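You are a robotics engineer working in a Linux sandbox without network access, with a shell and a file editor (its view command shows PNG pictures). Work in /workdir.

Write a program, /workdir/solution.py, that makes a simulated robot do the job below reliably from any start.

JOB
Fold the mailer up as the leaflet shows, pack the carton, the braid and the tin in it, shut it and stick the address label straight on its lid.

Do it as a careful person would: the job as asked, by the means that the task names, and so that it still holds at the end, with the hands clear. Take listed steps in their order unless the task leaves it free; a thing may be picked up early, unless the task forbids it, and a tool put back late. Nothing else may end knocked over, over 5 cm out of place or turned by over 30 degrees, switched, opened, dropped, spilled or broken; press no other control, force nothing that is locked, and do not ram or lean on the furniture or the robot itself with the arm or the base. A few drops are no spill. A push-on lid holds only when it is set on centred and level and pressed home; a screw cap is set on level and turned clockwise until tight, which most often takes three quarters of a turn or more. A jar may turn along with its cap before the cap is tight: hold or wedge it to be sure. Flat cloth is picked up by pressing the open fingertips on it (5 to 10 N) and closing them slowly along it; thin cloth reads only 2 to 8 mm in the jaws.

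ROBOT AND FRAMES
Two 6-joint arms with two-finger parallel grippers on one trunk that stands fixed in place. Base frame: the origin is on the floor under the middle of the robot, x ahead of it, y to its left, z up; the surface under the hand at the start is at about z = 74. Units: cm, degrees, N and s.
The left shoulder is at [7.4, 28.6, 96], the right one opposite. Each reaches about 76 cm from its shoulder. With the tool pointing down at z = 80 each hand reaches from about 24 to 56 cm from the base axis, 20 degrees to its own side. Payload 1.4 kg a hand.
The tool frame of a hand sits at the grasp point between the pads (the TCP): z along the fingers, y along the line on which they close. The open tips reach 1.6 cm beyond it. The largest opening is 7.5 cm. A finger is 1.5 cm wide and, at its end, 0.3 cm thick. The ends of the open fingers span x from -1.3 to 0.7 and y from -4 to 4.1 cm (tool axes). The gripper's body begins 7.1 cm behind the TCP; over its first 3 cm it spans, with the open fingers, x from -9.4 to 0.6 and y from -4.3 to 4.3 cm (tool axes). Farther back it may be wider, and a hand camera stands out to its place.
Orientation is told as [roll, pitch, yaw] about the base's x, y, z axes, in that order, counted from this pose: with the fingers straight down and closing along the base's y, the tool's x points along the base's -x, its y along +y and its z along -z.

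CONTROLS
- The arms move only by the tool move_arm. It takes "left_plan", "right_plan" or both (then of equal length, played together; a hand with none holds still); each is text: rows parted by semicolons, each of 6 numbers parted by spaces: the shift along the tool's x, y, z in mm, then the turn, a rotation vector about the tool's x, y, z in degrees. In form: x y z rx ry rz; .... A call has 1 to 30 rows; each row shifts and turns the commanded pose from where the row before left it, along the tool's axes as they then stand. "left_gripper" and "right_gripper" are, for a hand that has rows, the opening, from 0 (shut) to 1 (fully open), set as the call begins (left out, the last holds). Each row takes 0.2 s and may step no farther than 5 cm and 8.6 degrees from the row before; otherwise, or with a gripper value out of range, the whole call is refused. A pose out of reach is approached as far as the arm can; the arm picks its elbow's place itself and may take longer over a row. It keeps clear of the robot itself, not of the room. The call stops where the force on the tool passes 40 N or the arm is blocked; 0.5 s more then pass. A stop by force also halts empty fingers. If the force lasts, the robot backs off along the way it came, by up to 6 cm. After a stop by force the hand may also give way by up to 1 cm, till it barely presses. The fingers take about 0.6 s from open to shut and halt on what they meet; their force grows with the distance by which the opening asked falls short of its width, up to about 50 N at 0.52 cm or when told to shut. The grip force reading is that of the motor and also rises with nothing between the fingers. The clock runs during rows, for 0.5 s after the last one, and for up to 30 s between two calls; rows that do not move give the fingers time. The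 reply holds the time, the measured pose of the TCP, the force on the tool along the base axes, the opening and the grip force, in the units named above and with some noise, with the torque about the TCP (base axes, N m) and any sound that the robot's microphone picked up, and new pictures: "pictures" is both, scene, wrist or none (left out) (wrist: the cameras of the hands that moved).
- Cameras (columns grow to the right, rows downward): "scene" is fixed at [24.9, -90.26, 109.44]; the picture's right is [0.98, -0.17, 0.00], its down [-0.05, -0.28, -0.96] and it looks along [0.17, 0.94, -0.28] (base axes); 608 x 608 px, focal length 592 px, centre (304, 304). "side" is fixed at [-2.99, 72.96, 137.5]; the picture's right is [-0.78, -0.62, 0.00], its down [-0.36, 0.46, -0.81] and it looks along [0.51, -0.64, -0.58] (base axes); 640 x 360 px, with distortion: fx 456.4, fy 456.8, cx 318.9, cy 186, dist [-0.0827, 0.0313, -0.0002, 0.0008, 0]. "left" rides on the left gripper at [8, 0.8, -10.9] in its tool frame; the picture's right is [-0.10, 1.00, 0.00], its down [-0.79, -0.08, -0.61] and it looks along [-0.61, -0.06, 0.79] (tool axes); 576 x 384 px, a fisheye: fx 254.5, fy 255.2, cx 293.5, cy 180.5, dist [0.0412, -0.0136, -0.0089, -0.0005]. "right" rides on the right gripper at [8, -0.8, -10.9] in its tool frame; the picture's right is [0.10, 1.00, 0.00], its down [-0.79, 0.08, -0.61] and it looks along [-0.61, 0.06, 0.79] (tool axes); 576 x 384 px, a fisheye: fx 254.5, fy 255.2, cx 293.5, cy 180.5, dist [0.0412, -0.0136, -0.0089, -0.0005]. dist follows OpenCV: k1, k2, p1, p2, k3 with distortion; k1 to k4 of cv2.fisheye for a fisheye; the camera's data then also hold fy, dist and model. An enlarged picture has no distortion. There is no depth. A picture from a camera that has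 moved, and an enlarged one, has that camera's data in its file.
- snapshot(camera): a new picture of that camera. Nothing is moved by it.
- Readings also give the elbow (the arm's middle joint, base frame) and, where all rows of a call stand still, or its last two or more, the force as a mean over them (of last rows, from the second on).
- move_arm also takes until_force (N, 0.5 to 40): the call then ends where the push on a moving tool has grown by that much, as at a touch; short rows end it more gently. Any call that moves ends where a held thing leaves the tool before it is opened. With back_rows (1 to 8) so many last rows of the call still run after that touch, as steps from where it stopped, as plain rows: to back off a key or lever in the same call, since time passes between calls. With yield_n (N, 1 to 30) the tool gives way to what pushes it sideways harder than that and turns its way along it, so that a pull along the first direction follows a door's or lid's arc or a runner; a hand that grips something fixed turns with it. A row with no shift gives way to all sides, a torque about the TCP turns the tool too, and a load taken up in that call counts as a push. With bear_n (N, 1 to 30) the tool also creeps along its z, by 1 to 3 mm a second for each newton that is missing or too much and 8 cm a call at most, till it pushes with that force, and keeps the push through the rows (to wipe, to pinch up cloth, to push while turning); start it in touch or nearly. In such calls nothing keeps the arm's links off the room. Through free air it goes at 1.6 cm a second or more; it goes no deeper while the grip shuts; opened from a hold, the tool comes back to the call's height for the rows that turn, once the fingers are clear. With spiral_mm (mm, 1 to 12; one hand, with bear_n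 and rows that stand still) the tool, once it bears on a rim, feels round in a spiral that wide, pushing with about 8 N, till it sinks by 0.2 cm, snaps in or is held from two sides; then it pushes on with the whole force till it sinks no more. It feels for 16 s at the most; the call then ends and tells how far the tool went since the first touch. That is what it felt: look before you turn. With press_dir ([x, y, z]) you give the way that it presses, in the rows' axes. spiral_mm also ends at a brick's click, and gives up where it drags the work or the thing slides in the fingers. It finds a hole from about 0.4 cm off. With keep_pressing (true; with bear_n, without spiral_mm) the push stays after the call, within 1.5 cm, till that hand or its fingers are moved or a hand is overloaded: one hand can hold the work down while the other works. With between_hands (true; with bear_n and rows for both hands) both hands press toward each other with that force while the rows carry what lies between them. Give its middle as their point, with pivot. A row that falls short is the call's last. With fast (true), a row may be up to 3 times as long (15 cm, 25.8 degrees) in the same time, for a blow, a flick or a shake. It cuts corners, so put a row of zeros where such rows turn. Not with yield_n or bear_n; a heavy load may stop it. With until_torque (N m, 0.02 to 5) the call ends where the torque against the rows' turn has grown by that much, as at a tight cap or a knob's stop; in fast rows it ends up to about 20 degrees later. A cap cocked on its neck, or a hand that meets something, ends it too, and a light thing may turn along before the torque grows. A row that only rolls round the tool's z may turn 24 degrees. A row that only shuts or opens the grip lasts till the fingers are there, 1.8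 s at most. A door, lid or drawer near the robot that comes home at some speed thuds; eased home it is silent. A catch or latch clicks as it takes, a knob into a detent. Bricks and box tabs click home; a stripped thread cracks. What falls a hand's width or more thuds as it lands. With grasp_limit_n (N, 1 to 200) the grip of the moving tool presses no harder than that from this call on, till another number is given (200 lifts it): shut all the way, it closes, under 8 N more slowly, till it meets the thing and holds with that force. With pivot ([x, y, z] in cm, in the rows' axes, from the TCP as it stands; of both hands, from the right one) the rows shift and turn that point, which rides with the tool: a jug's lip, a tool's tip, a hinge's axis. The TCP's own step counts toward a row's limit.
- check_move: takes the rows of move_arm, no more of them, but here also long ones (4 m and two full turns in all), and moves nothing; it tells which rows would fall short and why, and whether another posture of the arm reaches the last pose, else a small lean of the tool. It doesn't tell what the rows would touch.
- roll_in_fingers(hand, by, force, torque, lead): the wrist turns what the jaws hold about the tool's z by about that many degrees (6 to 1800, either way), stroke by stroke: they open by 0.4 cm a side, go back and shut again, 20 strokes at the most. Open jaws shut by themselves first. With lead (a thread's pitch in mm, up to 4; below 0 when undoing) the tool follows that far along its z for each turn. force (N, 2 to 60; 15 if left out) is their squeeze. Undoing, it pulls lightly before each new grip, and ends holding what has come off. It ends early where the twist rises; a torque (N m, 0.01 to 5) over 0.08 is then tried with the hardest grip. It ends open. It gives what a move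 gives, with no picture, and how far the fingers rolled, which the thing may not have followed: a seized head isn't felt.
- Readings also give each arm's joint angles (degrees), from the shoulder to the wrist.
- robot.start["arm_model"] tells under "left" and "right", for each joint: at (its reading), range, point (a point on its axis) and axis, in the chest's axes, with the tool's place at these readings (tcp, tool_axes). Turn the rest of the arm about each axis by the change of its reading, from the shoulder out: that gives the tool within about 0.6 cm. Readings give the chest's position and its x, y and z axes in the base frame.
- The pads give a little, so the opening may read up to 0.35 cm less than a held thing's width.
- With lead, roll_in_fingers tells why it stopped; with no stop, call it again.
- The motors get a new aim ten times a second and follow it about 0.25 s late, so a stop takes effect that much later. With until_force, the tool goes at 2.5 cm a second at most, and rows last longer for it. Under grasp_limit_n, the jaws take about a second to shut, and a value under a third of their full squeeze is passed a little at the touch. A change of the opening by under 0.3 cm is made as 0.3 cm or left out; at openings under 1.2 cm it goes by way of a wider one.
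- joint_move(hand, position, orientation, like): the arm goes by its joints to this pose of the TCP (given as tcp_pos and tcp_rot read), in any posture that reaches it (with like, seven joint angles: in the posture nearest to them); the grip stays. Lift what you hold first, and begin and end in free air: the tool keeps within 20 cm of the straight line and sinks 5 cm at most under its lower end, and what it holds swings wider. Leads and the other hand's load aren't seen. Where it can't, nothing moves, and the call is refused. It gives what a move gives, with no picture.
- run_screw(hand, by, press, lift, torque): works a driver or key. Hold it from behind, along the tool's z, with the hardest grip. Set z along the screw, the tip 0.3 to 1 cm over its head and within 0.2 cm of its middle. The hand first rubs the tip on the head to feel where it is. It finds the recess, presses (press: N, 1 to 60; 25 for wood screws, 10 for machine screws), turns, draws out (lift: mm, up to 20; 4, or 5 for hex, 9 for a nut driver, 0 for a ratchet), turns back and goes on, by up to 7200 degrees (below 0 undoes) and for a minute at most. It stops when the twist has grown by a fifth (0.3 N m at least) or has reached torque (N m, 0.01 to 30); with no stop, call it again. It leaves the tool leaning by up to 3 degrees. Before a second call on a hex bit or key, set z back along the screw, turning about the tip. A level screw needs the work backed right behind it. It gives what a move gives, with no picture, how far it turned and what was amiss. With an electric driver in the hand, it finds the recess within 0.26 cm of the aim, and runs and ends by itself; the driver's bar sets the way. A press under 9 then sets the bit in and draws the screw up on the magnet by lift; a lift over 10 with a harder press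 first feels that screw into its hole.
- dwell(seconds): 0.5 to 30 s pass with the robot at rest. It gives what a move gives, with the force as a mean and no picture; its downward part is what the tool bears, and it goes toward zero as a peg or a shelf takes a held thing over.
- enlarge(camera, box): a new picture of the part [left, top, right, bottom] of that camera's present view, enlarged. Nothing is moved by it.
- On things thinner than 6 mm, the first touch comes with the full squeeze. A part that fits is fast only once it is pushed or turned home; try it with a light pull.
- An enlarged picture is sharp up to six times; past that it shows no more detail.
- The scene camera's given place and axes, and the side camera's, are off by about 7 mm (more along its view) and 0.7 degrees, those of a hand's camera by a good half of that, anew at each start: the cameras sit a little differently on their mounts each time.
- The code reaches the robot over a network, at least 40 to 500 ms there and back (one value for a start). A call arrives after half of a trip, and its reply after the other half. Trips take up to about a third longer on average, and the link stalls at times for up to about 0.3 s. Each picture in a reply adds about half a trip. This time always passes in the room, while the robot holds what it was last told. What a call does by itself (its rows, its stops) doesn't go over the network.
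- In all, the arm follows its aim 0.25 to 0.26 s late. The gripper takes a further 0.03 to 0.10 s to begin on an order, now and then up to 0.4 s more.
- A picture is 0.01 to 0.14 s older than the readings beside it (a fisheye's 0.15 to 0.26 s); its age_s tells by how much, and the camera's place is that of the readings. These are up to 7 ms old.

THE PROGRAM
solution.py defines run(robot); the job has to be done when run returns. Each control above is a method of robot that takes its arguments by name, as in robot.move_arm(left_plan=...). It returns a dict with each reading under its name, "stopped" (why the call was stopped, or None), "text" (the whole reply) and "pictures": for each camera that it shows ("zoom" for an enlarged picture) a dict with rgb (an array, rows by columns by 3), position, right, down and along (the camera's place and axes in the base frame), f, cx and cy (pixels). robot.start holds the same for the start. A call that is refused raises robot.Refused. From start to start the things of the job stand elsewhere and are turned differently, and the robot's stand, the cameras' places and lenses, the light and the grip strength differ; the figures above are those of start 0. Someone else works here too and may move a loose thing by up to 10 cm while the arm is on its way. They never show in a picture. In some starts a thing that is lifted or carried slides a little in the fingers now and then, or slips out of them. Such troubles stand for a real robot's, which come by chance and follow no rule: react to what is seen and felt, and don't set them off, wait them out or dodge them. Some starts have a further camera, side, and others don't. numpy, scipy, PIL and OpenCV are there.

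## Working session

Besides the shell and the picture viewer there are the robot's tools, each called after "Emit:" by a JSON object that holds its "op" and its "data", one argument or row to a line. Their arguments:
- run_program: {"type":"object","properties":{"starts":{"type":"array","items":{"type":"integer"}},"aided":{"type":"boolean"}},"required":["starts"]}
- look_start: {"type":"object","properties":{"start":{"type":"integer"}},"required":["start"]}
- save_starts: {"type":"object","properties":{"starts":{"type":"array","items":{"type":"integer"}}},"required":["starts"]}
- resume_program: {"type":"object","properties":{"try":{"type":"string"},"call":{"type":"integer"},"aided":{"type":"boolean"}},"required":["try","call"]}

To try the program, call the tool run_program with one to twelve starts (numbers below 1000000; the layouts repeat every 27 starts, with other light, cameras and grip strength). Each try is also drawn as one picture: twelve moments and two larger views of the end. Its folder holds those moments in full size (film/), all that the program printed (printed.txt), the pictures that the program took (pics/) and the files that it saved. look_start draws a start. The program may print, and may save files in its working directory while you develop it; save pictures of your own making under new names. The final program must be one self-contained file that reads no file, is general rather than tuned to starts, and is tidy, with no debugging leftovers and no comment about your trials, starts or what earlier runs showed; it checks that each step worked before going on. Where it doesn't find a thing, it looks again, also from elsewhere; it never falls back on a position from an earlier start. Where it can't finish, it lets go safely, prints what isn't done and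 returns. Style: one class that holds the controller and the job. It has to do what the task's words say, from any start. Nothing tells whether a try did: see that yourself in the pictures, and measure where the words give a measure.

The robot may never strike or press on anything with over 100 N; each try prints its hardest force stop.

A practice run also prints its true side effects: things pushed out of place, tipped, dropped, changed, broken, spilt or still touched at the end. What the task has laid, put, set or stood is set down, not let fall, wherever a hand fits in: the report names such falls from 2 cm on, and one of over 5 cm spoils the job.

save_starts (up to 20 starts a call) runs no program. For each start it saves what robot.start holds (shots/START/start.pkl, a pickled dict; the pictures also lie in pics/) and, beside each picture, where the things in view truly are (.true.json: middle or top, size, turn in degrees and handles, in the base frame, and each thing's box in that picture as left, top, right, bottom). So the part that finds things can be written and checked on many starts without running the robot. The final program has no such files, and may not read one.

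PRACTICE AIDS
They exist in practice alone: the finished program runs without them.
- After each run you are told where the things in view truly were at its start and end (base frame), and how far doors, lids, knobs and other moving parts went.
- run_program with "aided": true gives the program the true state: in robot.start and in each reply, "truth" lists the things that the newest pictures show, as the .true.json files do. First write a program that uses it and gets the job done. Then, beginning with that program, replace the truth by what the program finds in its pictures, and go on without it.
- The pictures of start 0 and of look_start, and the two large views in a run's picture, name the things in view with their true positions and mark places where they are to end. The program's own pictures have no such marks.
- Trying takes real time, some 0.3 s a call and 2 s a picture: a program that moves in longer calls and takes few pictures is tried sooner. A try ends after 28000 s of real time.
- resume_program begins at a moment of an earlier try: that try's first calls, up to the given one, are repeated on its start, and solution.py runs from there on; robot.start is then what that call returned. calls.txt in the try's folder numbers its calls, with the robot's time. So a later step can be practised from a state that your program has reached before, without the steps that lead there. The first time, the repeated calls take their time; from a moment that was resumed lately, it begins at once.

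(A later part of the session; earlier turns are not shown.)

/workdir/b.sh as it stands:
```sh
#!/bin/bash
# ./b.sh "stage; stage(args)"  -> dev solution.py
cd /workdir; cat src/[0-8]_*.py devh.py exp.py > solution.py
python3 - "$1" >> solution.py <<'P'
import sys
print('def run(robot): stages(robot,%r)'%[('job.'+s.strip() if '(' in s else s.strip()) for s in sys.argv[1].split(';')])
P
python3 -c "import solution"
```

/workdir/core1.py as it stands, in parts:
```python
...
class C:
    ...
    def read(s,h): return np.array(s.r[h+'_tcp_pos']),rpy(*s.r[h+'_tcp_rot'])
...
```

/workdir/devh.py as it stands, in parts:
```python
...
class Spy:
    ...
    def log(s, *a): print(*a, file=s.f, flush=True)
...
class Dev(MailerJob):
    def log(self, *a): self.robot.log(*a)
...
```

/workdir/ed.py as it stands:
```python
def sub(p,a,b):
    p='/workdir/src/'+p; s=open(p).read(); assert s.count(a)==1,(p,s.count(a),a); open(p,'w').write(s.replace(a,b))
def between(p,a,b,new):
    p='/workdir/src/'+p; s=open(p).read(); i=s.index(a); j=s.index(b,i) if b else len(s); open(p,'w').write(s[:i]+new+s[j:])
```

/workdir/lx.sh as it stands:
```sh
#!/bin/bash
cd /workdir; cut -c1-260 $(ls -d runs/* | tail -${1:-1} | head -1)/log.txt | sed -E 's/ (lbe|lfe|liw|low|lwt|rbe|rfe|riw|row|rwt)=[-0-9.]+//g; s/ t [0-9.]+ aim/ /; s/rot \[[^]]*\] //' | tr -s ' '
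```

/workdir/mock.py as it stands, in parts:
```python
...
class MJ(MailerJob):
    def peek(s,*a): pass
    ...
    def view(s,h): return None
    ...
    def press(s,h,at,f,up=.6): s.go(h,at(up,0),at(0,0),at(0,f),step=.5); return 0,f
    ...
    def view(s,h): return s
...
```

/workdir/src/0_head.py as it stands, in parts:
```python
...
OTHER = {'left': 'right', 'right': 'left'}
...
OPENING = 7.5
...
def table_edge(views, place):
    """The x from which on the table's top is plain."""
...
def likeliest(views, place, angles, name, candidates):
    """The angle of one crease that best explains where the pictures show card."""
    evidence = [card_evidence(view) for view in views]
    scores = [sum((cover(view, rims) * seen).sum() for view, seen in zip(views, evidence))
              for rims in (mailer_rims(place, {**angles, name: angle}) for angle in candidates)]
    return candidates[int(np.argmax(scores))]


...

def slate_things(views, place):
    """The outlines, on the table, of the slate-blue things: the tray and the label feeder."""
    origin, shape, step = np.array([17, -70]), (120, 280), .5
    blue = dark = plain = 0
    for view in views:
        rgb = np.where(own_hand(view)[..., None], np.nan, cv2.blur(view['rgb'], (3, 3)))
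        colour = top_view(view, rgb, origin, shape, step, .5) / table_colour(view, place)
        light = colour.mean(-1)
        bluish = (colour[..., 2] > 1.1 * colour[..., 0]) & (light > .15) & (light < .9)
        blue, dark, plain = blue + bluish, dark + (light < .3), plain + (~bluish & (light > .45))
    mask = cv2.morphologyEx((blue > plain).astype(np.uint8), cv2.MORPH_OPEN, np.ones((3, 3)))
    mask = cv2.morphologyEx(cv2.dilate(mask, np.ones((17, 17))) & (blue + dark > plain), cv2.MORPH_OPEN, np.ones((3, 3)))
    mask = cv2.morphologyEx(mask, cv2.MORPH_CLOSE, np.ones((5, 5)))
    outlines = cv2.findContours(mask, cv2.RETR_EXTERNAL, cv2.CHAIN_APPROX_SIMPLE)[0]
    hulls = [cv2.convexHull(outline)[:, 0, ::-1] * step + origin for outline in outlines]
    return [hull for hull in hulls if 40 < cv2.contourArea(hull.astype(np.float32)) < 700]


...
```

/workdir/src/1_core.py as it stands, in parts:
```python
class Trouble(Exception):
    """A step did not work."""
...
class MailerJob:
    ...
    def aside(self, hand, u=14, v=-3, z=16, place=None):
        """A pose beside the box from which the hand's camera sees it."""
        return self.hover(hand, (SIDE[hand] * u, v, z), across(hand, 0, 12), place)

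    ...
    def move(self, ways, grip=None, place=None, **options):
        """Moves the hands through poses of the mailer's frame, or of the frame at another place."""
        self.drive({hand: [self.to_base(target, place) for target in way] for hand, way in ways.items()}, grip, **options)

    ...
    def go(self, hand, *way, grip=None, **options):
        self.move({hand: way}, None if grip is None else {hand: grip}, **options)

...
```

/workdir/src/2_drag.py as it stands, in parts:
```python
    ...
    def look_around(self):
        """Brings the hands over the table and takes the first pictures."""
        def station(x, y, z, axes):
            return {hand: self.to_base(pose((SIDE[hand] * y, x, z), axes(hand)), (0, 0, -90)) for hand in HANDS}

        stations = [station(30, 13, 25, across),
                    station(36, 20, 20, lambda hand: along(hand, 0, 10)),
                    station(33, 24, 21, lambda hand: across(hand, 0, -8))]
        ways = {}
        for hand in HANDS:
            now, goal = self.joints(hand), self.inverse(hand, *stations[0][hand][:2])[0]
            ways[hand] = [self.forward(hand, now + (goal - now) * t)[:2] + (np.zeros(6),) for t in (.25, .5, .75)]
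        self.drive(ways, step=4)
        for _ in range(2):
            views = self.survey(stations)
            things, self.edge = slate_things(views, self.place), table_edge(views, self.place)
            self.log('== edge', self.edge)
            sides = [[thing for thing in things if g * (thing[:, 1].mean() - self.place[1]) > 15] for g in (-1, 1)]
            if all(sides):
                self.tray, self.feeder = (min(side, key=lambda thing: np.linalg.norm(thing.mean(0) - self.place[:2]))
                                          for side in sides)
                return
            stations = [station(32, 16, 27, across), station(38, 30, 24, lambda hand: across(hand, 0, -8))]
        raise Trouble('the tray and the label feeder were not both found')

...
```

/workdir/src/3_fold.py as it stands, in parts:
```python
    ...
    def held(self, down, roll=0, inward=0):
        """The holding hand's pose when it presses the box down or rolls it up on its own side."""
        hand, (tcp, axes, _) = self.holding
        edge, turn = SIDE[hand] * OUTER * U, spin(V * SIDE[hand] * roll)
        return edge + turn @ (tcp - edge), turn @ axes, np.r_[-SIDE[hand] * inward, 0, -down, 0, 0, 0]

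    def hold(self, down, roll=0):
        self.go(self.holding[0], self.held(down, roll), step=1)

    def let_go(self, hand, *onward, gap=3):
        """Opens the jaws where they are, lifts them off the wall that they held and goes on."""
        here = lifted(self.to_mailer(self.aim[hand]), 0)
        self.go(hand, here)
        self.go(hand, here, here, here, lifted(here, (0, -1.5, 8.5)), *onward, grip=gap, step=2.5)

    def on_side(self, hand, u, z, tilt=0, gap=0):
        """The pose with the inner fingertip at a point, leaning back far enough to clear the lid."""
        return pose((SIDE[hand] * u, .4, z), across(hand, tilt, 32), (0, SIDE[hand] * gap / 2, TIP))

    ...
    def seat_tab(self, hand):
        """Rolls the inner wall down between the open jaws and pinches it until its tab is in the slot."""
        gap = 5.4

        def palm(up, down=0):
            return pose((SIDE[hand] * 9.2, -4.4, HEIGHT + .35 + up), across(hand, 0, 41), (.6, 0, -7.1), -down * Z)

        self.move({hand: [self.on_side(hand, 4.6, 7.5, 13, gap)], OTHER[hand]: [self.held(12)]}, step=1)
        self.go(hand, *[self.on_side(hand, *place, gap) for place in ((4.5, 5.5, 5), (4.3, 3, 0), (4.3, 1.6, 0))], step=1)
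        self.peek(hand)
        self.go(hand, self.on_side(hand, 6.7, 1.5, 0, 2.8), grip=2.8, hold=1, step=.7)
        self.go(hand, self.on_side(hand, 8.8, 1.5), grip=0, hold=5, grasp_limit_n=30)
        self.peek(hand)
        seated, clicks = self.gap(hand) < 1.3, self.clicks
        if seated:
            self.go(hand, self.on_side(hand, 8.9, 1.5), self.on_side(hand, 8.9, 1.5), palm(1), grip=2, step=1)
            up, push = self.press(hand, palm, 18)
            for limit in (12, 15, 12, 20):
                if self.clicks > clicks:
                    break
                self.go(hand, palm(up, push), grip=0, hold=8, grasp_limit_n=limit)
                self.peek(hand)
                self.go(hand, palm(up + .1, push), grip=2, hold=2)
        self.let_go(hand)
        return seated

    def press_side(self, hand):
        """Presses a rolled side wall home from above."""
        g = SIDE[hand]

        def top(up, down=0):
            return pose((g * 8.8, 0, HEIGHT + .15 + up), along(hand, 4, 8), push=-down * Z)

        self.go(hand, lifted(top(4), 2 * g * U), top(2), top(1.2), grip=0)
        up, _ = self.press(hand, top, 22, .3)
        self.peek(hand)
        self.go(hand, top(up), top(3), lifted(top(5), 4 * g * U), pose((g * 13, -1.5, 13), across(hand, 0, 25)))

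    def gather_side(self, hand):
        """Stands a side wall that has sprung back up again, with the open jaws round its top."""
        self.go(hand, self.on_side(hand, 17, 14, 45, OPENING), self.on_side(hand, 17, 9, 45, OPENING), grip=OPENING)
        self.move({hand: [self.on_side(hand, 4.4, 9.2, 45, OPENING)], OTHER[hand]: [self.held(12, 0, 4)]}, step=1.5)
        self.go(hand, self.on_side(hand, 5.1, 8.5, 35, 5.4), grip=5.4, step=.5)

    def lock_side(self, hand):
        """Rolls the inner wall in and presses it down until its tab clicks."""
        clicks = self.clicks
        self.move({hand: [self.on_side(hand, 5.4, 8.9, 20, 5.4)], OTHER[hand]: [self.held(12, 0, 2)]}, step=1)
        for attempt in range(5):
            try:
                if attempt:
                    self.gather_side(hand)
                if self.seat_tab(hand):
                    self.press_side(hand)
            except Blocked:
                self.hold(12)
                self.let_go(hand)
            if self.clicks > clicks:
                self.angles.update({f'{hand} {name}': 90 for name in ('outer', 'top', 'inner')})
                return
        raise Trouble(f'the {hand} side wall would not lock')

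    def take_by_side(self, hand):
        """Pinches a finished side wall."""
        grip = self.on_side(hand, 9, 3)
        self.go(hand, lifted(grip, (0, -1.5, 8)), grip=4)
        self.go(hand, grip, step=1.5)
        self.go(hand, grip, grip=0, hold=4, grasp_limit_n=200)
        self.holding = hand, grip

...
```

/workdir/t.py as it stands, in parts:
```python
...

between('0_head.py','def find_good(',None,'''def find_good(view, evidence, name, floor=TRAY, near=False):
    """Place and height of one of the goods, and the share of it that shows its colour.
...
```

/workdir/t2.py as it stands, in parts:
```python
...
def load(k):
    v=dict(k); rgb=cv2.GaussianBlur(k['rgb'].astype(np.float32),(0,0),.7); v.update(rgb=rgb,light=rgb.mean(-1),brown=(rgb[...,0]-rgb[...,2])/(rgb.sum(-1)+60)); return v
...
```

```bash
cd /workdir
cat lk.sh; cat devh.py | head -80; ls runs/084_start68; grep -n "click" runs/084_start68/printed.txt | head -20
```

```text
#!/bin/bash
# lock details of the last n runs
for f in $(ls -d /workdir/runs/* | tail -${1:-1}); do echo $f; python3 - $f <<'P'
import sys,re,numpy as np
side=None
for l in open(sys.argv[1]+'/log.txt'):
    if l.startswith('== ') and 'from call' in l:
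        m=re.search(r"lock_side\('(.)",l); side=m and m[1]
        if side: print(l.strip()[:50])
    if not side: continue
    if l.lstrip().startswith('T'):
        d=dict(re.findall(r'(\w+)=([-\d.]+)',l)); k=[side+x for x in('ow','wt','iw')]
        if all(x in d for x in k):
            o,t,i=[float(d[x]) for x in k]; s=np.sin; r=np.radians
            print('   T',l.split()[1],o,t,i,'tab %.3f'%(7.31*s(r(o-90))+.66*s(r(o+t-90))+7.3*s(r(270-o-t-i))))
    elif re.search('click|== press|ERR|stop',l) or re.search(r'^\d+ %s .* g (0\.[5-9]|1\.[0-6])'%side,l):
        print(re.sub(r' t [\d.]+| aim \[.*?\]','',re.sub(r'\s+',' ',l))[:110])
P
done


# ======== dev harness
import pickle, glob, time, traceback
np.set_printoptions(precision=2, suppress=True, linewidth=200)
class Spy:
    def __init__(s, robot): s.r = robot; s.calls = 0; s.start = robot.start; s.Refused = robot.Refused; s.f = open('log.txt', 'w'); s.truth = {}
    def log(s, *a): print(*a, file=s.f, flush=True)
    def __getattr__(s, k):
        def call(**kw):
            r = getattr(s.r, k)(**kw); s.calls += 1; s.last = r
            if k in ('snapshot', 'enlarge') and r.get('truth'):
                T = {t['name']: t for t in r['truth']}; s.truth.update(T)
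                s.log('   T', s.calls, ' '.join(''.join(w[0] for w in k[7:].replace('wing', 'Wing').split()) + '=%.1f' % t['now'] for k, t in sorted(T.items()) if abs(t.get('now', 0)) > .5), [T['mailer'][k] for k in ('centre', 'yaw', 'tilt')] if 'mailer' in T else '')
            return r
        return call
class Dev(MailerJob):
    def log(self, *a): self.robot.log(*a)
    def drive(self, ways, *a, **k):
        try: super().drive(ways, *a, **k)
        finally:
            for h in ways:
                p, R, _ = self.to_mailer(self.where(h)); pa, Ra, _ = self.to_mailer(ways[h][-1]); r = self.reply
                self.log(self.robot.calls, h[0], 't', r['t'], 'aim', pa + 1.6 * Ra[:, 2], 'err', p - pa, 'rot', np.round(spin_of(R @ Ra.T), 1), 'F', np.round(np.array(r[h + '_force']) @ frame_of(self.place)[1]), 'g', r[h + '_finger_gap'], r[h + '_grasp_force'], (r['stopped'] or '')[:60], r.get('heard', ''),
                         *[l[:400] + str(r[h + '_joint angles']) for l in r['text'].split('\n') if 'short' in l])
    def calibrate(self, s):
        x, m = super().calibrate(s); self.log('== cal', len(s[-1]['views']), round(m, 2), x[:16], x[16:32], x[32:]); return x, m
    def view(self, hand):
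        v = super().view(hand); self.keep(v); return v
    def keep(self, v):
        self.robot.kept = self.robot.__dict__.get('kept', []) + [dict({k: x for k, x in v.items() if k not in ('light', 'brown', 'rgb')}, rgb=self.robot.last['pictures'][v['hand']]['rgb'], place=self.place.copy(), angles=dict(self.angles), truth=self.robot.last.get('truth'), call=self.robot.calls)]
    def locate(self, views, creases=(), *a, **k):
        sh = super().locate(views, creases, *a, **k); self.log('== loc 0', self.place, {n: round(float(self.angles[n])) for n in creases}); return sh
    def press(self, hand, at, f, *a):
        c = self.robot.calls; up = super().press(hand, at, f, *a); self.log('== press', hand[0], f, 'up %.2f felt %.0f in %d' % (up[0], self.reply[hand + '_force'][2], self.robot.calls - c)); return up
    def free_place(self, o, *a):
        g = super().free_place(o, *a); self.log('== goal', g, self.crowding(g[None], o)); return g
    def zoom(self, pt=(0, 0, 5), half=16, cam='scene'):
        c = self.scene; o, B = frame_of(self.place); q = np.array([c['right'], c['down'], c['along']]) @ (o + B @ pt - c['position'])
        x, y = q[:2] / q[2] * c['f'] + [c['cx'], c['cy']]; w = half * c['f'] / q[2]; x = np.clip(x, w, 608 - w); y = np.clip(y, w, 608 - w)
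        self.robot.enlarge(camera=cam, box=[int(x - w), int(y - w), int(x + w), int(y + w)])
    def peek(self, hand='left'): self.robot.snapshot(camera=hand)
def stages(robot, names):
    t0 = time.time(); spy = Spy(robot); k0 = 0
    if robot.start['t'] > .5:
        files = sorted(glob.glob('/workdir/runs/*/ck_*.pkl'))[::-1]
        key = '_%.1f_%.0f.pkl' % (robot.start['t'], 0)
        cand = [(abs(float(f.split('_')[-2]) - robot.start['t']), i, f) for i, f in enumerate(files)]
        for _, _, f in sorted(cand):
            d = pickle.load(open(f, 'rb'))
            if np.allclose(d['pos'], robot.start['left_tcp_pos'] + robot.start['right_tcp_pos'], atol=.3): break
        job = Dev.__new__(Dev); job.__dict__.update(MailerJob(spy).__dict__ if 'arm_model' in robot.start else {'carrying': None}); job.__dict__.update(d['state']); job.robot, job.reply = spy, robot.start; spy.calls, k0 = d['calls'], d['k']
    else:
        job = Dev(spy); job.scene = {k: v for k, v in robot.start['pictures']['scene'].items() if k != 'rgb'}
    try:
        for k, name in enumerate(names):
            if k < k0: continue
            spy.log('==', name, 'from call', spy.calls, 'real %.0f' % (time.time() - t0))
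            exec(name if '(' in name else 'job.' + name + '()', dict(globals(), job=job))
            job.reply = spy.dwell(seconds=.5)
            state = {k: v for k, v in job.__dict__.items() if k not in ('robot', 'reply')}
            pickle.dump(dict(pos=job.reply['left_tcp_pos'] + job.reply['right_tcp_pos'], state=state, calls=spy.calls, k=k + 1), open('ck_%d_%.1f_0.pkl' % (k, job.reply['t']), 'wb'))
    except Exception as e:
        spy.log('ERR', repr(e), *[f'{f.name}:{f.lineno}' for f in traceback.extract_tb(e.__traceback__)[2:]]); job.zoom(half=22)
    spy.log('== end at call', spy.calls, 'real %.0f' % (time.time() - t0)); pickle.dump(spy.__dict__.get('kept', []), open('kept.pkl', 'wb'))
def zoomh(job, hand, pt, half=4):
    v = job.corrected(job.raw_view(hand)); o, B = frame_of(job.place); P = o + B @ np.array(pt, float)
    x, y = project(v, P[None])[0]; w = half * v['f'] / np.linalg.norm(P - v['position']); x = np.clip(x, w, 576 - w); y = np.clip(y, w, 384 - w)
    job.robot.enlarge(camera=hand, box=[int(x - w), int(y - w), int(x + w), int(y + w)])
Dev.zoomh = zoomh
calls.txt
ck_0_16.8_0.pkl
ck_10_583.5_0.pkl
ck_11_600.5_0.pkl
ck_1_94.5_0.pkl
ck_2_126.5_0.pkl
ck_3_158.1_0.pkl
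ck_4_231.7_0.pkl
ck_5_257.7_0.pkl
ck_6_283.7_0.pkl
ck_7_325.3_0.pkl
ck_8_342.3_0.pkl
ck_9_567.9_0.pkl
film
film.png
kept.pkl
log.txt
pics
printed.txt
solution.py
```

```bash
cd /workdir && cat > lv.py <<'E'
import sys,re
# lv.py run a b : compact log lines between calls a and b
f='/workdir/runs/'+sys.argv[1]+'/log.txt'; a,b=int(sys.argv[2]),int(sys.argv[3]); hand=sys.argv[4] if len(sys.argv)>4 else 'lr'; c=0
for l in open(f):
    m=re.match(r'(\d+) ([lr])',l)
    if m: c=int(m[1])
    if not a<=c<=b or (m and m[2] not in hand): continue
    l=re.sub(r'\s+',' ',l); l=re.sub(r' t [\d.]+| rot \[.*?\]','',l)
    l=re.sub(r'-?\d+\.\d\d+',lambda m:('%.1f'%float(m[0])) if l[max(0,m.start()-2):m.start()]!='g ' else m[0],l)
    l=re.sub(r'\.(?=[ \]])','',l).replace('[ ','[').replace(' ]',']').replace('aim ','').replace('err ','e').replace('F [','F[')
    print(l[:150])
E
python3 lv.py 084_start68 315 362 l; grep -n -i "click" runs/084_start68/log.txt | cut -c1-60
```

```text
316 l [-7.9 0.4 8.0] e[-0.2 0.5 0.4] F[-3 -2 2] g 5.4 0.1 
317 l [-7.2 0.4 6.9] e[0.0 0.5 0.5] F[-4 -3 2] g 5.4 0.0 
318 l [-7 0.4 1.6] e[0.2 0.5 0.5] F[-0 -1 4] g 5.42 0.1 
320 l [-8.1 0.4 1.5] e[0.0 0.5 0.4] F[3 2 0] g 2.84 3.3 
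321 l [-8.8 0.4 1.5] e[-0.2 0.5 0.3] F[-3 -4 3] g 0.86 30.2 
323 l [-9.2 1.8 2.6] e[0.1 0.2 -0.1] F[3 3 -2] g 1.96 0.1 
324 l [-9.2 1.8 2.2] e[0.1 0.2 0.2] F[-1 0 4] g 1.96 0.2 
325 l [-9.2 1.8 1.9] e[0.1 0.1 0.3] F[-1 -1 7] g 1.98 0.4 
326 l [-9.2 1.8 2.1] e[0.0 0.2 0] F[-2 -3 18] g 1.98 0.8 
== press l 18 up 0.5 felt 18 in 3 
327 l [-9.2 1.8 2.1] e[0.1 0.1 -0.0] F[-2 -1 19] g 1.42 8.8 
329 l [-9.2 1.8 2.2] e[0.2 0.2 -0.1] F[-1 -1 14] g 2.02 0.1 
330 l [-9.2 1.8 2.1] e[0.2 0.1 0] F[-1 1 20] g 0.99 11.6 
332 l [-9.2 1.8 2.2] e[0.3 0.2 -0.1] F[2 2 7] g 1.96 0.1 
333 l [-9.2 1.8 2.1] e[0.1 0.2 -0.2] F[3 4 10] g 0.92 13.3 
335 l [-9.2 1.8 2.2] e[0.2 0.2 -0.2] F[2 3 10] g 2.0 0.0 
336 l [-9.2 1.8 2.1] e[0.1 0.1 -0.2] F[0 2 11] g 0.9 27.6 
338 l [-9.2 1.8 2.2] e[0.2 0.0 -0.2] F[2 3 8] g 1.96 0.0 
339 l [-9.2 1.8 2.2] e[0.1 0.1 0.0] F[2 1 -4] g 2.0 0.0 
340 l [-9.2 0.3 10.8] e[-0.0 -0.1 -0.1] F[-1 -2 -2] g 3.01 0.1 
341 l [-8.8 -0 8.8] e[-0.0 0.3 0.2] F[-1 1 2] g 0.0 31.2 
342 l [-8.8 -0 7.9] e[0.0 0.3 0.2] F[-1 1 2] g 0.0 31.5 
343 l [-8.8 -0 7.6] e[0.0 0.2 0.2] F[0 1 1] g 0.0 31.6 
344 l [-8.8 -0 7.3] e[-0.0 0.2 0.3] F[1 0 4] g 0.0 31.4 
345 l [-8.8 -0 7.0] e[-0.1 0.2 0.5] F[2 2 8] g 0.0 31.4 
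346 l [-8.8 -0 7.3] e[-0.3 -0.1 -0.1] F[0 -1 24] g 0.0 32.3 
== press l 22 up -0.3 felt 24 in 5 
348 l [-13 -1.5 13] e[0.0 -0 0.1] F[1 4 -0] g 0.0 31.4 
349 l [-19.6 0.4 6.3] e[0.1 0.1 0.2] F[-1 1 2] g 7.51 0.1 
350 l [-7.0 0.4 6.5] e[-0.0 -0.1 0.1] F[-2 -3 2] g 7.51 0.0 
351 l [-7.3 0.4 7.0] e[-0.1 -0.0 -0.1] F[-2 -1 -3] g 5.53 1.2 
352 l [-7.2 0.4 6.9] e[0.1 0.3 0.2] F[-3 -3 1] g 5.53 0.0 
353 l [-7 0.4 1.6] e[0.0 0 0.3] F[-2 -2 2] g 5.53 0.0 
355 l [-8.1 0.4 1.5] e[-0.1 0.0 0.1] F[3 2 -2] g 2.83 0.3 
356 l [-8.8 0.4 1.5] e[-0.2 -0.0 0.0] F[2 3 0] g 0.86 33.6 
358 l [-9.2 1.8 2.6] e[-0.0 -0.1 0.0] F[0 1 -1] g 1.96 0.0 
359 l [-9.2 1.8 2.2] e[0.1 0 0.3] F[-0 -1 3] g 1.96 0.1 
360 l [-9.2 1.8 1.9] e[0.1 0.0 0.3] F[0 0 3] g 1.96 0.0 
361 l [-9.2 1.8 1.6] e[0.1 0.0 0.4] F[-1 -0 5] g 1.98 0.1 
362 l [-9.2 1.8 1.3] e[0.1 0.1 0.6] F[-2 -6 17] g 2.0 1.4 
333:285 r t 546.6 aim [9.2  1.76 2.43] err [-0.27 -0.34 -0.3
```

```bash
cd /workdir && python3 - <<'E'
import pickle,glob,numpy as np,json
np.set_printoptions(precision=1,suppress=True)
for r in ('084_start130','084_start68'):
    d=pickle.load(open(glob.glob(f'runs/{r}/ck_0_*')[0],'rb'))['state']
    print(r,d['place'],'\n feeder',d['feeder'].tolist(),'\n tray',d['tray'].tolist())
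E
ls runs/084_start130/film runs/084_start130/pics | head -40 | tr '\n' ' '; cat mm.py; ls shots | tr '\n' ' '
```

```text
084_start130 [  42.6  -16.3 -109.8] 
 feeder [[17.0, 16.5], [23.0, 16.5], [23.5, 16.0], [23.5, 6.5], [22.0, 6.0], [17.0, 6.0]] 
 tray [[39.5, -46.0], [40.0, -44.0], [42.0, -38.5], [43.5, -34.5], [45.5, -34.5], [50.0, -36.0], [60.0, -39.5], [67.5, -42.5], [68.5, -43.5], [68.5, -46.5], [68.0, -50.0], [65.5, -56.5], [65.0, -57.0], [63.0, -57.0], [61.5, -56.5], [45.0, -50.5], [41.0, -49.0], [40.0, -48.5], [39.5, -48.0]]
084_start68 [ 49.8   1.9 -33. ] 
 feeder [[52.5, 41.5], [54.0, 44.5], [55.0, 46.0], [69.5, 56.5], [70.5, 57.0], [71.5, 57.0], [72.0, 51.5], [72.0, 44.0], [71.0, 40.0], [65.0, 33.0], [64.0, 32.0], [61.5, 31.5], [57.0, 31.0], [54.5, 31.0], [53.5, 32.0], [52.5, 37.0]] 
 tray [[17.0, -15.5], [22.0, -15.5], [26.5, -17.5], [27.0, -20.5], [27.0, -30.0], [17.0, -30.0]]
runs/084_start130/film: 00_0s.png 01_24s.png 02_45s.png 03_74s.png 04_98s.png 05_126s.png 06_163s.png 07_221s.png 08_277s.png 09_367s.png 10_455s.png 11_549s.png  runs/084_start130/pics: 000_left.json 000_left.png 000_right.json 000_right.png 000_scene.json 000_scene.png 000_side.json 000_side.png 003_left.json 003_left.png 005_right.json 005_right.png 007_left.json 007_left.png 008_right.json 008_right.png 011_left.json 011_left.png 012_right.json 012_right.png 022_left.json 022_left.png 023_right.json 023_right.png 032_left.json import sys,cv2,numpy as np
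ims=[cv2.imread(f) for f in sys.argv[3:]]; cols=int(sys.argv[1]); w=int(sys.argv[2])
ims=[cv2.resize((255*(i/255.)**.8).astype(np.uint8),(w,int(w*i.shape[0]/i.shape[1])),interpolation=cv2.INTER_AREA) for i in ims]
for i,f in zip(ims,sys.argv[3:]): cv2.putText(i,f.split('/')[-1][:-4],(3,14),0,.45,(0,255,255))
h=max(i.shape[0] for i in ims); ims=[np.pad(i,((0,h-i.shape[0]),(0,0),(0,0))) for i in ims]
while len(ims)%cols: ims.append(ims[0]*0)
cv2.imwrite('v/m.png',np.vstack([np.hstack(ims[k:k+cols]) for k in range(0,len(ims),cols)]))
0 1 10 11 12 13 14 15 16 17 18 19 2 20 21 22 23 24 25 26 3 4 5 6 7 8 9 
```

View /workdir/runs/084_start130/film.png

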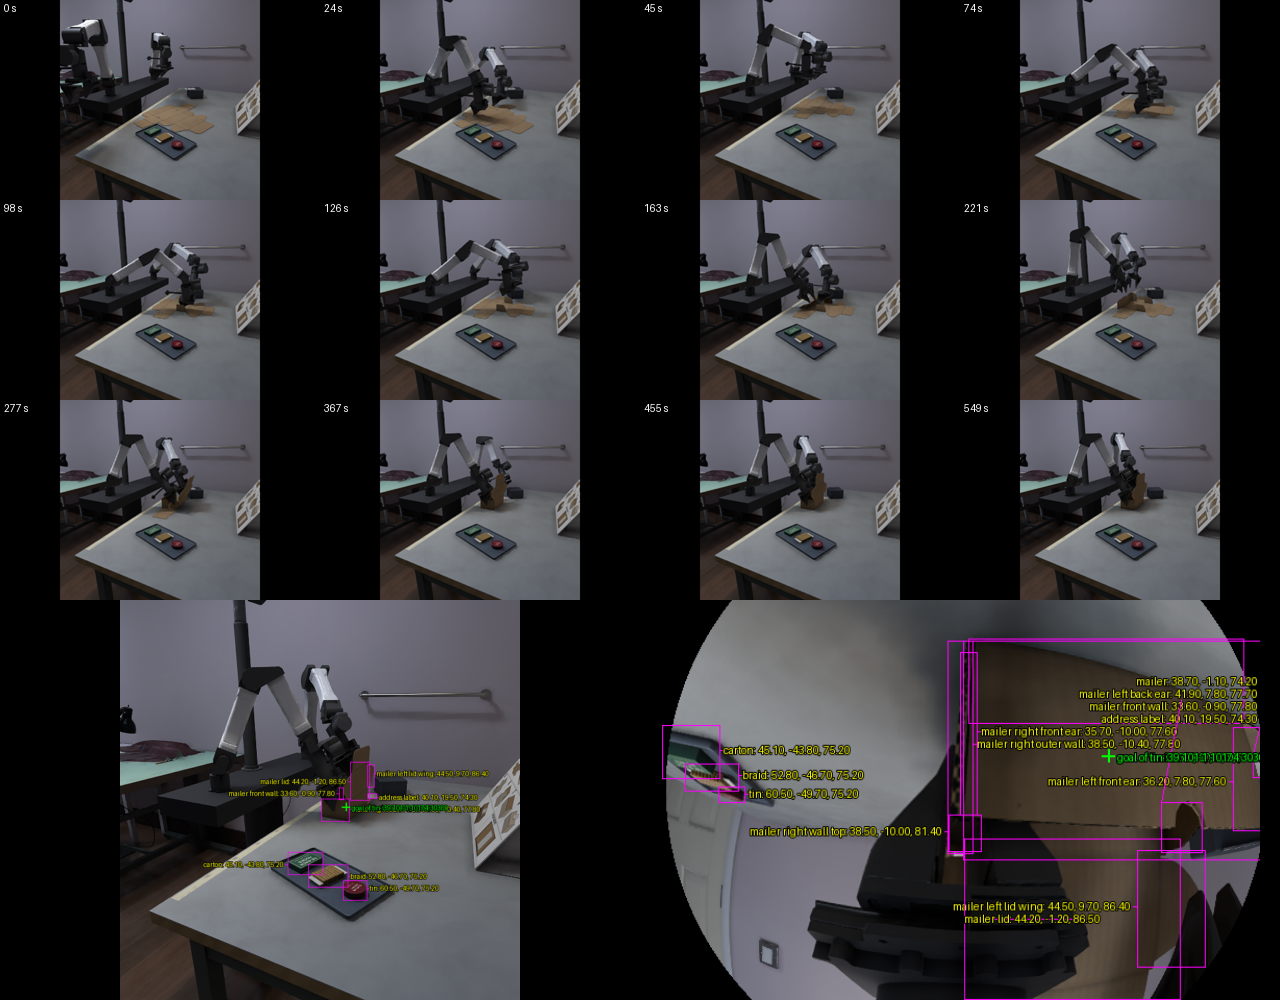

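```bash
cd /workdir && python3 - <<'E'
from ed import *
sub('0_head.py','''def slate_things(views, place):
    """The outlines, on the table, of the slate-blue things: the tray and the label feeder."""
    origin, shape, step = np.array([17, -70]), (120, 280), .5''','''def slate_things(views, place, edge):
    """The outlines of the slate-blue things beyond the table's edge: the tray and the label feeder."""
    origin, shape, step = np.array([edge - 2, -70]), (110, 280), .5''')
sub('0_head.py','''    return [hull for hull in hulls if 40 < cv2.contourArea(hull.astype(np.float32)) < 700]''','''    return [hull for hull in hulls if 40 < cv2.contourArea(np.float32(hull)) < 700 and hull[:, 0].max() > edge + 10]''')
sub('2_drag.py','''            things, self.edge = slate_things(views, self.place), table_edge(views, self.place)
''','''            self.edge = table_edge(views, self.place)
            things = slate_things(views, self.place, self.edge)
''')
s=open('devh.py').read()
s=s.replace("""            if k in ('snapshot', 'enlarge') and r.get('truth'):""","""            if k in ('snapshot', 'enlarge', 'dwell') and (r.get('heard') or 'click' in r.get('text', '')): s.log('   HEARD in', k, s.calls, r.get('heard'), r.get('text')[:200])
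            if k in ('snapshot', 'enlarge') and r.get('truth'):""")
open('devh.py','w').write(s)
E
for r in 084_start27 084_start37 084_start101 084_start158 084_start68; do echo $r; grep -h "click" runs/$r/log.txt | sed -E 's/ +/ /g; s/ t [0-9.]+//; s/ err.*F / F /' | cut -c1-130; done; ./bx.sh 13 "look" ; cat bx.sh
```

```text
084_start27
223 r aim [9.2 1.76 2.6 ] F [ 0. -0. 10.] g 1.97 0.0 click
375 l aim [-9.2 1.76 2.35] F [-1. -1. 15.] g 0.92 13.6 click
084_start37
171 r aim [9.2 1.76 2.35] F [-3. 2. 11.] g 1.98 0.1 click
218 l aim [-9.2 1.76 2.23] F [3. 5. 6.] g 1.96 0.1 click
084_start101
174 r aim [9.2 1.76 2.54] F [-0. -0. 9.] g 2.0 0.1 click
214 l aim [-9.2 1.76 1.94] F [-2. -1. 3.] g 1.97 0.0 click
084_start158
172 r aim [9.2 1.76 2.28] F [-2. -1. 12.] g 1.95 0.1 click
219 l aim [-9.2 1.76 2.44] F [3. 3. 7.] g 1.99 0.0 click
084_start68
285 r aim [9.2 1.76 2.43] F [-3. 3. 7.] g 2.0 0.0 click
#!/bin/bash
# ./bx.sh N "xfun(job,..); ..." : first N stages then experiments
cd /workdir; ./b.sh "$(cut -d';' -f1-$1 stages1.txt); $2"; sed -i 's/job\.x/x/g' solution.py
```

Emit:
{"op": "resume_program", "data": {
  "try": "084_start68",
  "call": 315,
  "aided": true
}}

```text
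start 68: the program ran to its end; ended at 791 s after 110 calls; force stops 0; side effects: parcel tray was pushed out of place; parcel right side is still touched; parcel right inner is still touched; picture: runs/085_start68/film.png
truly, at the start (base frame, cm): mailer middle [50.5, 2.5, 74.1], turned -32.0 degrees; carton middle [45.1, -41.5, 75.2], turned -22.0 degrees; mailer inside top [50.7, 2.8, 74.3], turned -32.0 degrees; braid middle [48.5, -34.0, 75.2], turned -29.0 degrees; tin middle [52.0, -26.5, 75.2], turned -17.0 degrees; address label middle [54.5, 37.3, 81.5], turned -85.0 degrees; label feeder middle [58.5, 37.7, 77.7], turned -85.0 degrees; order tray middle [48.5, -34.0, 74.6], turned -25.0 degrees; mailer left inner wall middle [32.9, 13.7, 74.1], turned to 0.0 degrees (shut 90.0, open 0.0); mailer left lid wing middle [50.6, 23.0, 74.1], turned to 0.0 degrees (shut 90.0, open 0.0); mailer left back ear middle [45.6, 15.9, 74.1], turned to 0.0 degrees (shut 90.0, open 0.0); mailer left wall top middle [36.2, 11.6, 74.1], turned to 0.0 degrees (shut 90.0, open 0.0); mailer left outer wall middle [39.5, 9.5, 74.1], turned to -0.0 degrees (shut 90.0, open 0.0)
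truly, at the end (base frame, cm): mailer middle [38.9, 0.1, 74.1], turned -89.0 degrees; carton middle [42.8, -47.2, 75.2], turned -12.0 degrees; mailer inside top [39.3, 0.1, 74.3], turned -89.0 degrees; braid middle [45.0, -39.2, 75.2], turned -19.0 degrees; tin middle [47.2, -31.2, 75.2], turned -7.0 degrees; address label middle [54.5, 37.3, 81.5], turned -85.0 degrees; mailer right inner wall middle [39.0, -8.6, 77.8], turned to 86.3 degrees (shut 90.0, open 0.0); mailer right outer wall middle [39.0, -9.3, 77.8], turned to 90.3 degrees (shut 90.0, open 0.0); mailer right front ear middle [36.1, -9.0, 77.7], turned to 89.9 degrees (shut 90.0, open 0.0); mailer right wall top middle [39.0, -8.9, 81.4], turned to 94.2 degrees (shut 90.0, open 0.0); mailer right back ear middle [42.0, -8.9, 77.7], turned to 89.9 degrees (shut 90.0, open 0.0); mailer left lid wing middle [44.1, 11.0, 86.3], turned to 0.1 degrees (shut 90.0, open 0.0); mailer left wall top middle [38.8, 9.1, 81.5], turned to 89.0 degrees (shut 90.0, open 0.0); mailer front wall middle [33.7, 0.0, 77.8], turned to 89.1 degrees (shut 90.0, open 0.0); mailer right lid wing middle [44.5, -10.8, 86.3], turned to 0.0 degrees (shut 90.0, open 0.0); mailer back wall middle [44.1, 0.1, 77.8], turned to 88.8 degrees (shut 90.0, open 0.0)
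truly, parts that move: mailer left inner wall turns from 90 (shut) to 0 (open) degrees: 0 at the start, 0 to 111.1 on the way, 90.6 at the end; mailer left lid wing turns from 90 (shut) to 0 (open) degrees: 0 at the start, 0 to 0.1 on the way, 0.1 at the end; mailer left back ear turns from 90 (shut) to 0 (open) degrees: 0 at the start, 0 to 172 on the way, 89.4 at the end; mailer left wall top turns from 90 (shut) to 0 (open) degrees: 0 at the start, 0 to 99.1 on the way, 89 at the end; mailer left outer wall turns from 90 (shut) to 0 (open) degrees: -0 at the start, -0 to 90.4 on the way, 89.6 at the end; mailer left front ear turns from 90 (shut) to 0 (open) degrees: -0 at the start, -23.6 to 172 on the way, 89.4 at the end; mailer front wall turns from 90 (shut) to 0 (open) degrees: 0 at the start, 0 to 145.1 on the way, 89.1 at the end; mailer back wall turns from 90 (shut) to 0 (open) degrees: -0 at the start, -0 to 88.9 on the way, 88.8 at the end
```

```bash
cd /workdir && ./lk.sh | head -70; grep -h HEARD runs/085*/log.txt
```

```text
/workdir/runs/085_start68
== job.lock_side('left') from call 315 real 0
   T 319 90.3 99.1 42.4 tab 5.204
321 l err [-0.11 0.41 0.29] rot [0.7 0.4 0.9] F [-0. 0. 6.] g 0.86 32.3 
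   T 322 90.2 69.1 110.9 tab 0.617
== press l 18 up 0.42 felt 14 in 4 
   T 329 90.3 73.7 98.0 tab 1.689
   T 332 90.3 73.6 98.0 tab 1.701
   T 335 90.3 73.6 98.0 tab 1.701
337 l err [0.44 0.2 0.04] rot [ 0.4 -1.2 -0.4] F [-3. -2. 19.] g 1.67 16.3 
   T 338 90.3 73.1 98.9 tab 1.649
== press l 22 up -0.42 felt 26 in 5 
   T 348 51.8 46.8 71.5 tab 2.769
   T 355 87.7 70.0 75.3 tab 4.711
357 l err [-0.25 0.22 0.16] rot [0. 0.4 0.9] F [ 0. -0. 0.] g 0.86 32.0 
   T 358 90.2 68.9 111.1 tab 0.617
== press l 18 up 0.51 felt 20 in 3 
363 l err [ 0.18 -0.03 -0.05] rot [ 0.2 -0.5 -0.4] F [-4. -4. 21.] g 1.35 7.4 
   T 364 90.4 69.2 108.3 tab 0.937
366 l err [ 0.14 0.06 -0.03] rot [ 0.1 -0.4 -0.5] F [-2. -1. 21.] g 1.12 10.3 
   T 367 90.4 69.3 108.5 tab 0.899
369 l err [0.13 0.11 0. ] rot [ 0.4 -0.4 0. ] F [-2. -3. 17.] g 1.1 9.0 
   T 370 90.3 69.1 108.8 tab 0.885
372 l err [0.09 0.14 0.01] rot [ 0.4 -0.6 0. ] F [-1. -2. 19.] g 1.01 21.0 
   T 373 90.4 69.0 109.5 tab 0.809
== press l 22 up -0.00 felt 24 in 6 
   T 384 89.8 70.8 107.2 tab 0.877
   T 391 87.4 67.1 78.0 tab 4.708
393 l err [-0.19 -0.02 0.12] rot [-0.3 0.6 0.6] F [ 1. 1. -0.] g 0.86 31.8 
   T 394 90.3 68.9 111.1 tab 0.617
== press l 18 up 0.34 felt 18 in 4 
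400 l err [0.25 0.01 0.14] rot [ 0.1 -0.3 -0.5] F [-4. -2. 20.] g 1.15 9.2 
   T 401 90.4 69.3 108.2 tab 0.938
403 l err [0.08 0.17 0.17] rot [ 0.7 -0.3 -0.2] F [-4. -5. 22.] g 1.12 10.5 
   T 404 90.4 69.2 108.5 tab 0.912
406 l err [0.18 0.12 0.18] rot [ 0.6 -0.3 0. ] F [-4. -3. 21.] g 1.1 10.7 
   T 407 90.3 69.2 108.7 tab 0.886
409 l err [-0.02 0.2 0.11] rot [ 0.7 -0.5 0.2] F [ 1. -0. 17.] g 0.9 17.3 
   T 410 89.9 77.0 103.2 tab 0.617
411 l err [ 0.19 0.12 -0.01] rot [ 0.6 -1. 0.4] F [ 1. 1. 10.] g 1.98 0.0 click 
== press l 22 up -0.38 felt 26 in 5 
   T 420 89.6 88.8 90.6 tab 0.736
```

```bash
cd /workdir && cat > lstat.py <<'E'
import sys,re,glob
for r in sorted(glob.glob('/workdir/runs/*'))[-int(sys.argv[1]):]:
    side=None; out=''
    try: L=open(r+'/log.txt').read().split('\n')
    except: continue
    prev=None
    for l in L:
        if l.startswith('== ') and 'from call' in l:
            if side: print(r[-12:],side,out)
            m=re.search(r"lock_side\('(.)",l); side=m and m[1]; out=''
        if not side: continue
        if 'HEARD' in l: out+=' HEARD'
        m=re.match(r'(\d+) %s .*aim \[(.*?)\] err \[(.*?)\].* F \[(.*?)\] g ([\d.]+) ([\d.]+)'%side,l)
        if m:
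            a=[float(x) for x in m[2].split()]; F=[float(x) for x in m[4].split()]; g,f=float(m[5]),float(m[6])
            if abs(abs(a[0])-8.8)<.01 and abs(a[2]-1.5)<.01: out+=' ||%.2f'%g
            elif abs(abs(a[0])-9.2)<.01 and a[2]<3 and g<1.85: out+=' %.2f/%d/F%d'%(g,f,F[2])
            if 'click' in l: out+=' CLICK'+('p' if a[2]>5 else '')
    if side: print(r[-12:],side,out)
E
python3 lstat.py 22
```

```text
076_start113 r  ||0.03 0.00/0/F4 0.00/9/F4 0.00/7/F3 0.03/0/F3 ||0.00 0.00/0/F5 0.00/2/F4 0.00/0/F3 0.00/27/F2 ||0.00 0.00/5/F4 0.00/40/F3 0.00/0/F4 0.08/0/F2 ||0.00 0.00/0/F4 0.00/4/F4 0.00/8/F3 0.05/0/F3
/076_start27 r  ||0.21 0.00/10/F15 0.00/15/F15 0.00/15/F17 0.00/44/F15 ||0.17 0.00/12/F18 0.00/23/F14 0.00/15/F14 0.00/40/F12 ||0.13 0.00/38/F14 0.00/9/F12 0.00/11/F13 0.00/38/F8 ||0.00 0.00/24/F11 0.00/0/F11 0.19/12/F14 0.17/21/F14
/076_start85 r  ||0.10 0.00/8/F7 0.00/6/F4 0.00/0/F3 0.00/8/F2 ||0.00 0.00/6/F3 0.00/5/F3 0.00/9/F2 0.00/7/F1 ||0.00 0.00/5/F5 0.00/1/F7 0.00/6/F4 0.00/0/F0 ||0.00 0.00/7/F2 0.00/0/F1 0.00/6/F1 0.00/8/F1
077_start113 r  ||0.86 1.32/7/F20 0.92/14/F14 CLICK
077_start113 l  ||0.86 1.40/7/F22 1.03/9/F20 CLICK
/077_start27 r  ||0.86 1.45/12/F22
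/077_start85 r  ||0.89 1.27/8/F21 ||0.87 1.65/8/F19 CLICK
/077_start85 l  ||0.87 0.93/7/F14 CLICK
/078_start27 r  ||0.86 1.39/9/F23 0.90/21/F16 CLICK
/081_start37 r  ||0.86 1.20/7/F20 0.92/18/F19 CLICK
/081_start37 l  ||0.88 1.48/8/F23 0.98/23/F22 CLICK
/081_start55 r  ||0.87 0.95/9/F10 CLICK
/081_start55 l  ||0.90 0.95/8/F13 CLICK
084_start101 r  ||0.89 0.92/10/F13 CLICK
084_start101 l  ||0.89 CLICK
084_start130 r  ||0.87 CLICK
084_start130 l  ||0.25 0.34/8/F18 0.22/34/F16 0.25/14/F16 0.25/20/F17 ||0.25 0.25/14/F17 0.25/18/F13 0.25/14/F15 0.25/20/F15
084_start158 r  ||0.86 1.01/6/F19 0.90/22/F18 CLICK
084_start158 l  ||0.86 0.90/18/F14 CLICK
/084_start27 r  ||0.86 1.68/8/F24 1.66/10/F21 1.68/8/F21 1.60/18/F23 ||0.86 1.01/7/F13 0.90/20/F15 CLICK
/084_start27 l  ||0.86 1.18/7/F19 1.07/16/F17 1.11/8/F21 1.01/22/F19 ||0.86 1.68/8/F21 1.64/10/F24 1.64/7/F20 1.51/17/F19 ||0.86 1.51/9/F19 1.51/11/F18 1.49/11/F20 1.41/16/F19 ||0.86 1.83/6/F20 1.83/7/F19 0.92/13/F15 CLICK
/084_start37 r  ||0.86 1.40/6/F23 1.00/11/F21 1.00/10/F19 0.90/21/F16 CLICK
/084_start37 l  ||0.86 0.88/18/F10 0.88/30/F11 CLICK
/084_start68 r  ||0.86 1.73/11/F23 1.71/11/F21 1.69/10/F20 1.60/17/F20 ||0.86 1.67/9/F21 1.67/11/F22 1.67/10/F21 1.60/18/F22 ||0.86 1.58/12/F17 1.57/14/F17 1.57/12/F18 1.49/17/F19 ||0.86 0.92/12/F12 CLICK
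/084_start68 l  ||0.86 1.42/8/F19 0.99/11/F20 0.92/13/F10 0.90/27/F11 ||0.86 0.94/8/F14 0.94/10/F17 0.92/12/F19 0.90/24/F17 ||0.88 1.39/8/F22 1.33/10/F22 0.92/21/F16 0.90/28/F14 ||0.86 1.21/8/F19 0.94/11/F15 0.92/14/F14 0.88/27/F14 ||0.88 1.26/10/F19 0.92/18/F16 0.94/11/F18 0.92/18/F21
/085_start68 l  ||0.86 1.73/11/F19 1.73/10/F18 1.73/11/F20 1.67/16/F19 ||0.86 1.35/7/F21 1.12/10/F21 1.10/9/F17 1.01/21/F19 ||0.86 1.15/9/F20 1.12/10/F22 1.10/10/F21 0.90/17/F17 CLICK
```

```bash
cd /workdir && sed -n '330,337p' runs/084_start68/calls.txt | cut -c1-200; cat runs/084_start68/pics/33[3-5]_left.json | tr -d ' \n' | cut -c1-600; ls runs/084_start68/pics | grep '^33' | tr '\n' ' '
```

```text
330 627.6 s move_arm
331 628.0 s snapshot
332 629.6 s move_arm
333 632.2 s move_arm
334 632.6 s snapshot
335 634.2 s move_arm
336 636.8 s move_arm
337 637.1 s snapshotcat: 'runs/084_start68/pics/33[3-5]_left.json': No such file or directory
```

```bash
cd /workdir && for r in 084_start68 084_start27 085_start68 084_start37 084_start101; do echo -n "$r: "; grep -hE "aim \[-?8.1 +0.4 +1.5" runs/$r/log.txt | sed -E 's/^([0-9]+ [lr]).* g ([0-9.]+) ([0-9.]+).*/\1 \3;/' | tr '\n' ' '; echo; done; python3 lv.py 084_start101 283 291 r
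```

```text
084_start68: 172 r 7.0; 207 r 0.6; 242 r 0.4; 276 r 0.7; 320 l 3.3; 355 l 0.3; 393 l 0.7; 429 l 0.1; 466 l 0.1; 
084_start27: 174 r 4.5; 210 r 0.7; 259 l 3.6; 293 l 0.0; 329 l 0.5; 365 l 0.8; 
085_start68: 320 l 7.2; 356 l 0.6; 392 l 0.8; 
084_start37: 151 r 7.2; 206 l 3.4; 
084_start101: 165 r 4.2; 209 l 4.2; 
283 r [39.3 14.2 8.1] e[0.1 -0.1 -0.1] F[-2 -7 0] g 6.78 0.0 
== good tin [54.8 -38.7 0] -0.1 0.9 
285 r [39.5 13.7 3.9] e[-0.1 -0.0 0.1] F[1 1 2] g 6.78 0.0 
== good tin [54.7 -38.8 0] 0.1 0.7 
287 r [39.6 13.5 0.8] e[-0.1 0.0 0.2] F[-0 -0 2] g 6.78 0.0 
288 r [39.6 13.5 0.8] e[-0.2 0.1 0.1] F[-1 -1 2] g 5.0 5.4 
289 r [39.6 13.5 9.8] e[-0.3 -0.0 0.1] F[0 1 0] g 2.78 0.1 stopped in row 6 (right hand): the held thing left the tool; 
== trouble 
290 r [39.4 13.5 9.9] e[-0.0 0 -0.0] F[-0 1 1] g 1.59 0.0 
291 r [10 -7 13] e[-0.1 0.1 -0.0] F[-2 3 -0] g 0.0 36.5 
```

```bash
cd /workdir && python3 - <<'E'
from ed import *
sub('3_fold.py','for limit in (12, 15, 12, 20):','for limit in self.__dict__.get("lims", (20, 26, 32, 32)):')
sub('3_fold.py','''                self.go(hand, palm(up, push), grip=0, hold=8, grasp_limit_n=limit)
                self.peek(hand)
''','''                self.go(hand, palm(up, push), grip=0, hold=6, grasp_limit_n=limit)
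''')
sub('3_fold.py','''        up, _ = self.press(hand, top, 22, .3)
        self.peek(hand)
''','''        up, _ = self.press(hand, top, 22, .3)
''')
between('3_fold.py','    def lock_side(self, hand):','    def take_by_side','''    def stands_firm(self, hand):
        """Nudges a side wall, which makes it spring open unless it is locked, and looks at it."""
        self.gather_side(hand)
        self.let_go(hand, self.aside(hand), gap=OPENING)
        return likeliest([self.view(hand)], self.place, self.angles, f'{hand} outer', (30, 50, 70, 90)) == 90

    def lock_side(self, hand):
        """Rolls the inner wall in and presses it down until its tab clicks."""
        clicks = self.clicks
        self.move({hand: [self.on_side(hand, 5.4, 8.9, 20, 5.4)], OTHER[hand]: [self.held(12, 0, 2)]}, step=1)
        self.angles.update({f'{hand} {name}': 90 for name in ('outer', 'top', 'inner')})
        for attempt in range(5):
            try:
                if attempt:
                    self.gather_side(hand)
                if self.seat_tab(hand):
                    self.press_side(hand)
            except Blocked:
                self.hold(12)
                self.let_go(hand)
            if self.clicks > clicks:
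                return
        if not self.stands_firm(hand):
            raise Trouble(f'the {hand} side wall would not lock')

''')
open('exp.py','w').write('''
def xlock(job):
    hand='left'
    job.move({hand: [job.on_side(hand, 5.4, 8.9, 20, 5.4)], OTHER[hand]: [job.held(12, 0, 2)]}, step=1)
    job.angles.update({f'{hand} {name}': 90 for name in ('outer', 'top', 'inner')})
    for lims in ((9,9),(12,),(20,26,32,32)):
        job.lims=lims
        job.seat_tab(hand); job.peek(hand); job.press_side(hand); job.peek(hand)
        job.log('== press firm', job.stands_firm(hand), job.clicks)
        job.gather_side(hand); job.peek(hand)
''')
E
./bx.sh 12 "xlock(job)"
```

```text
(no output)
```

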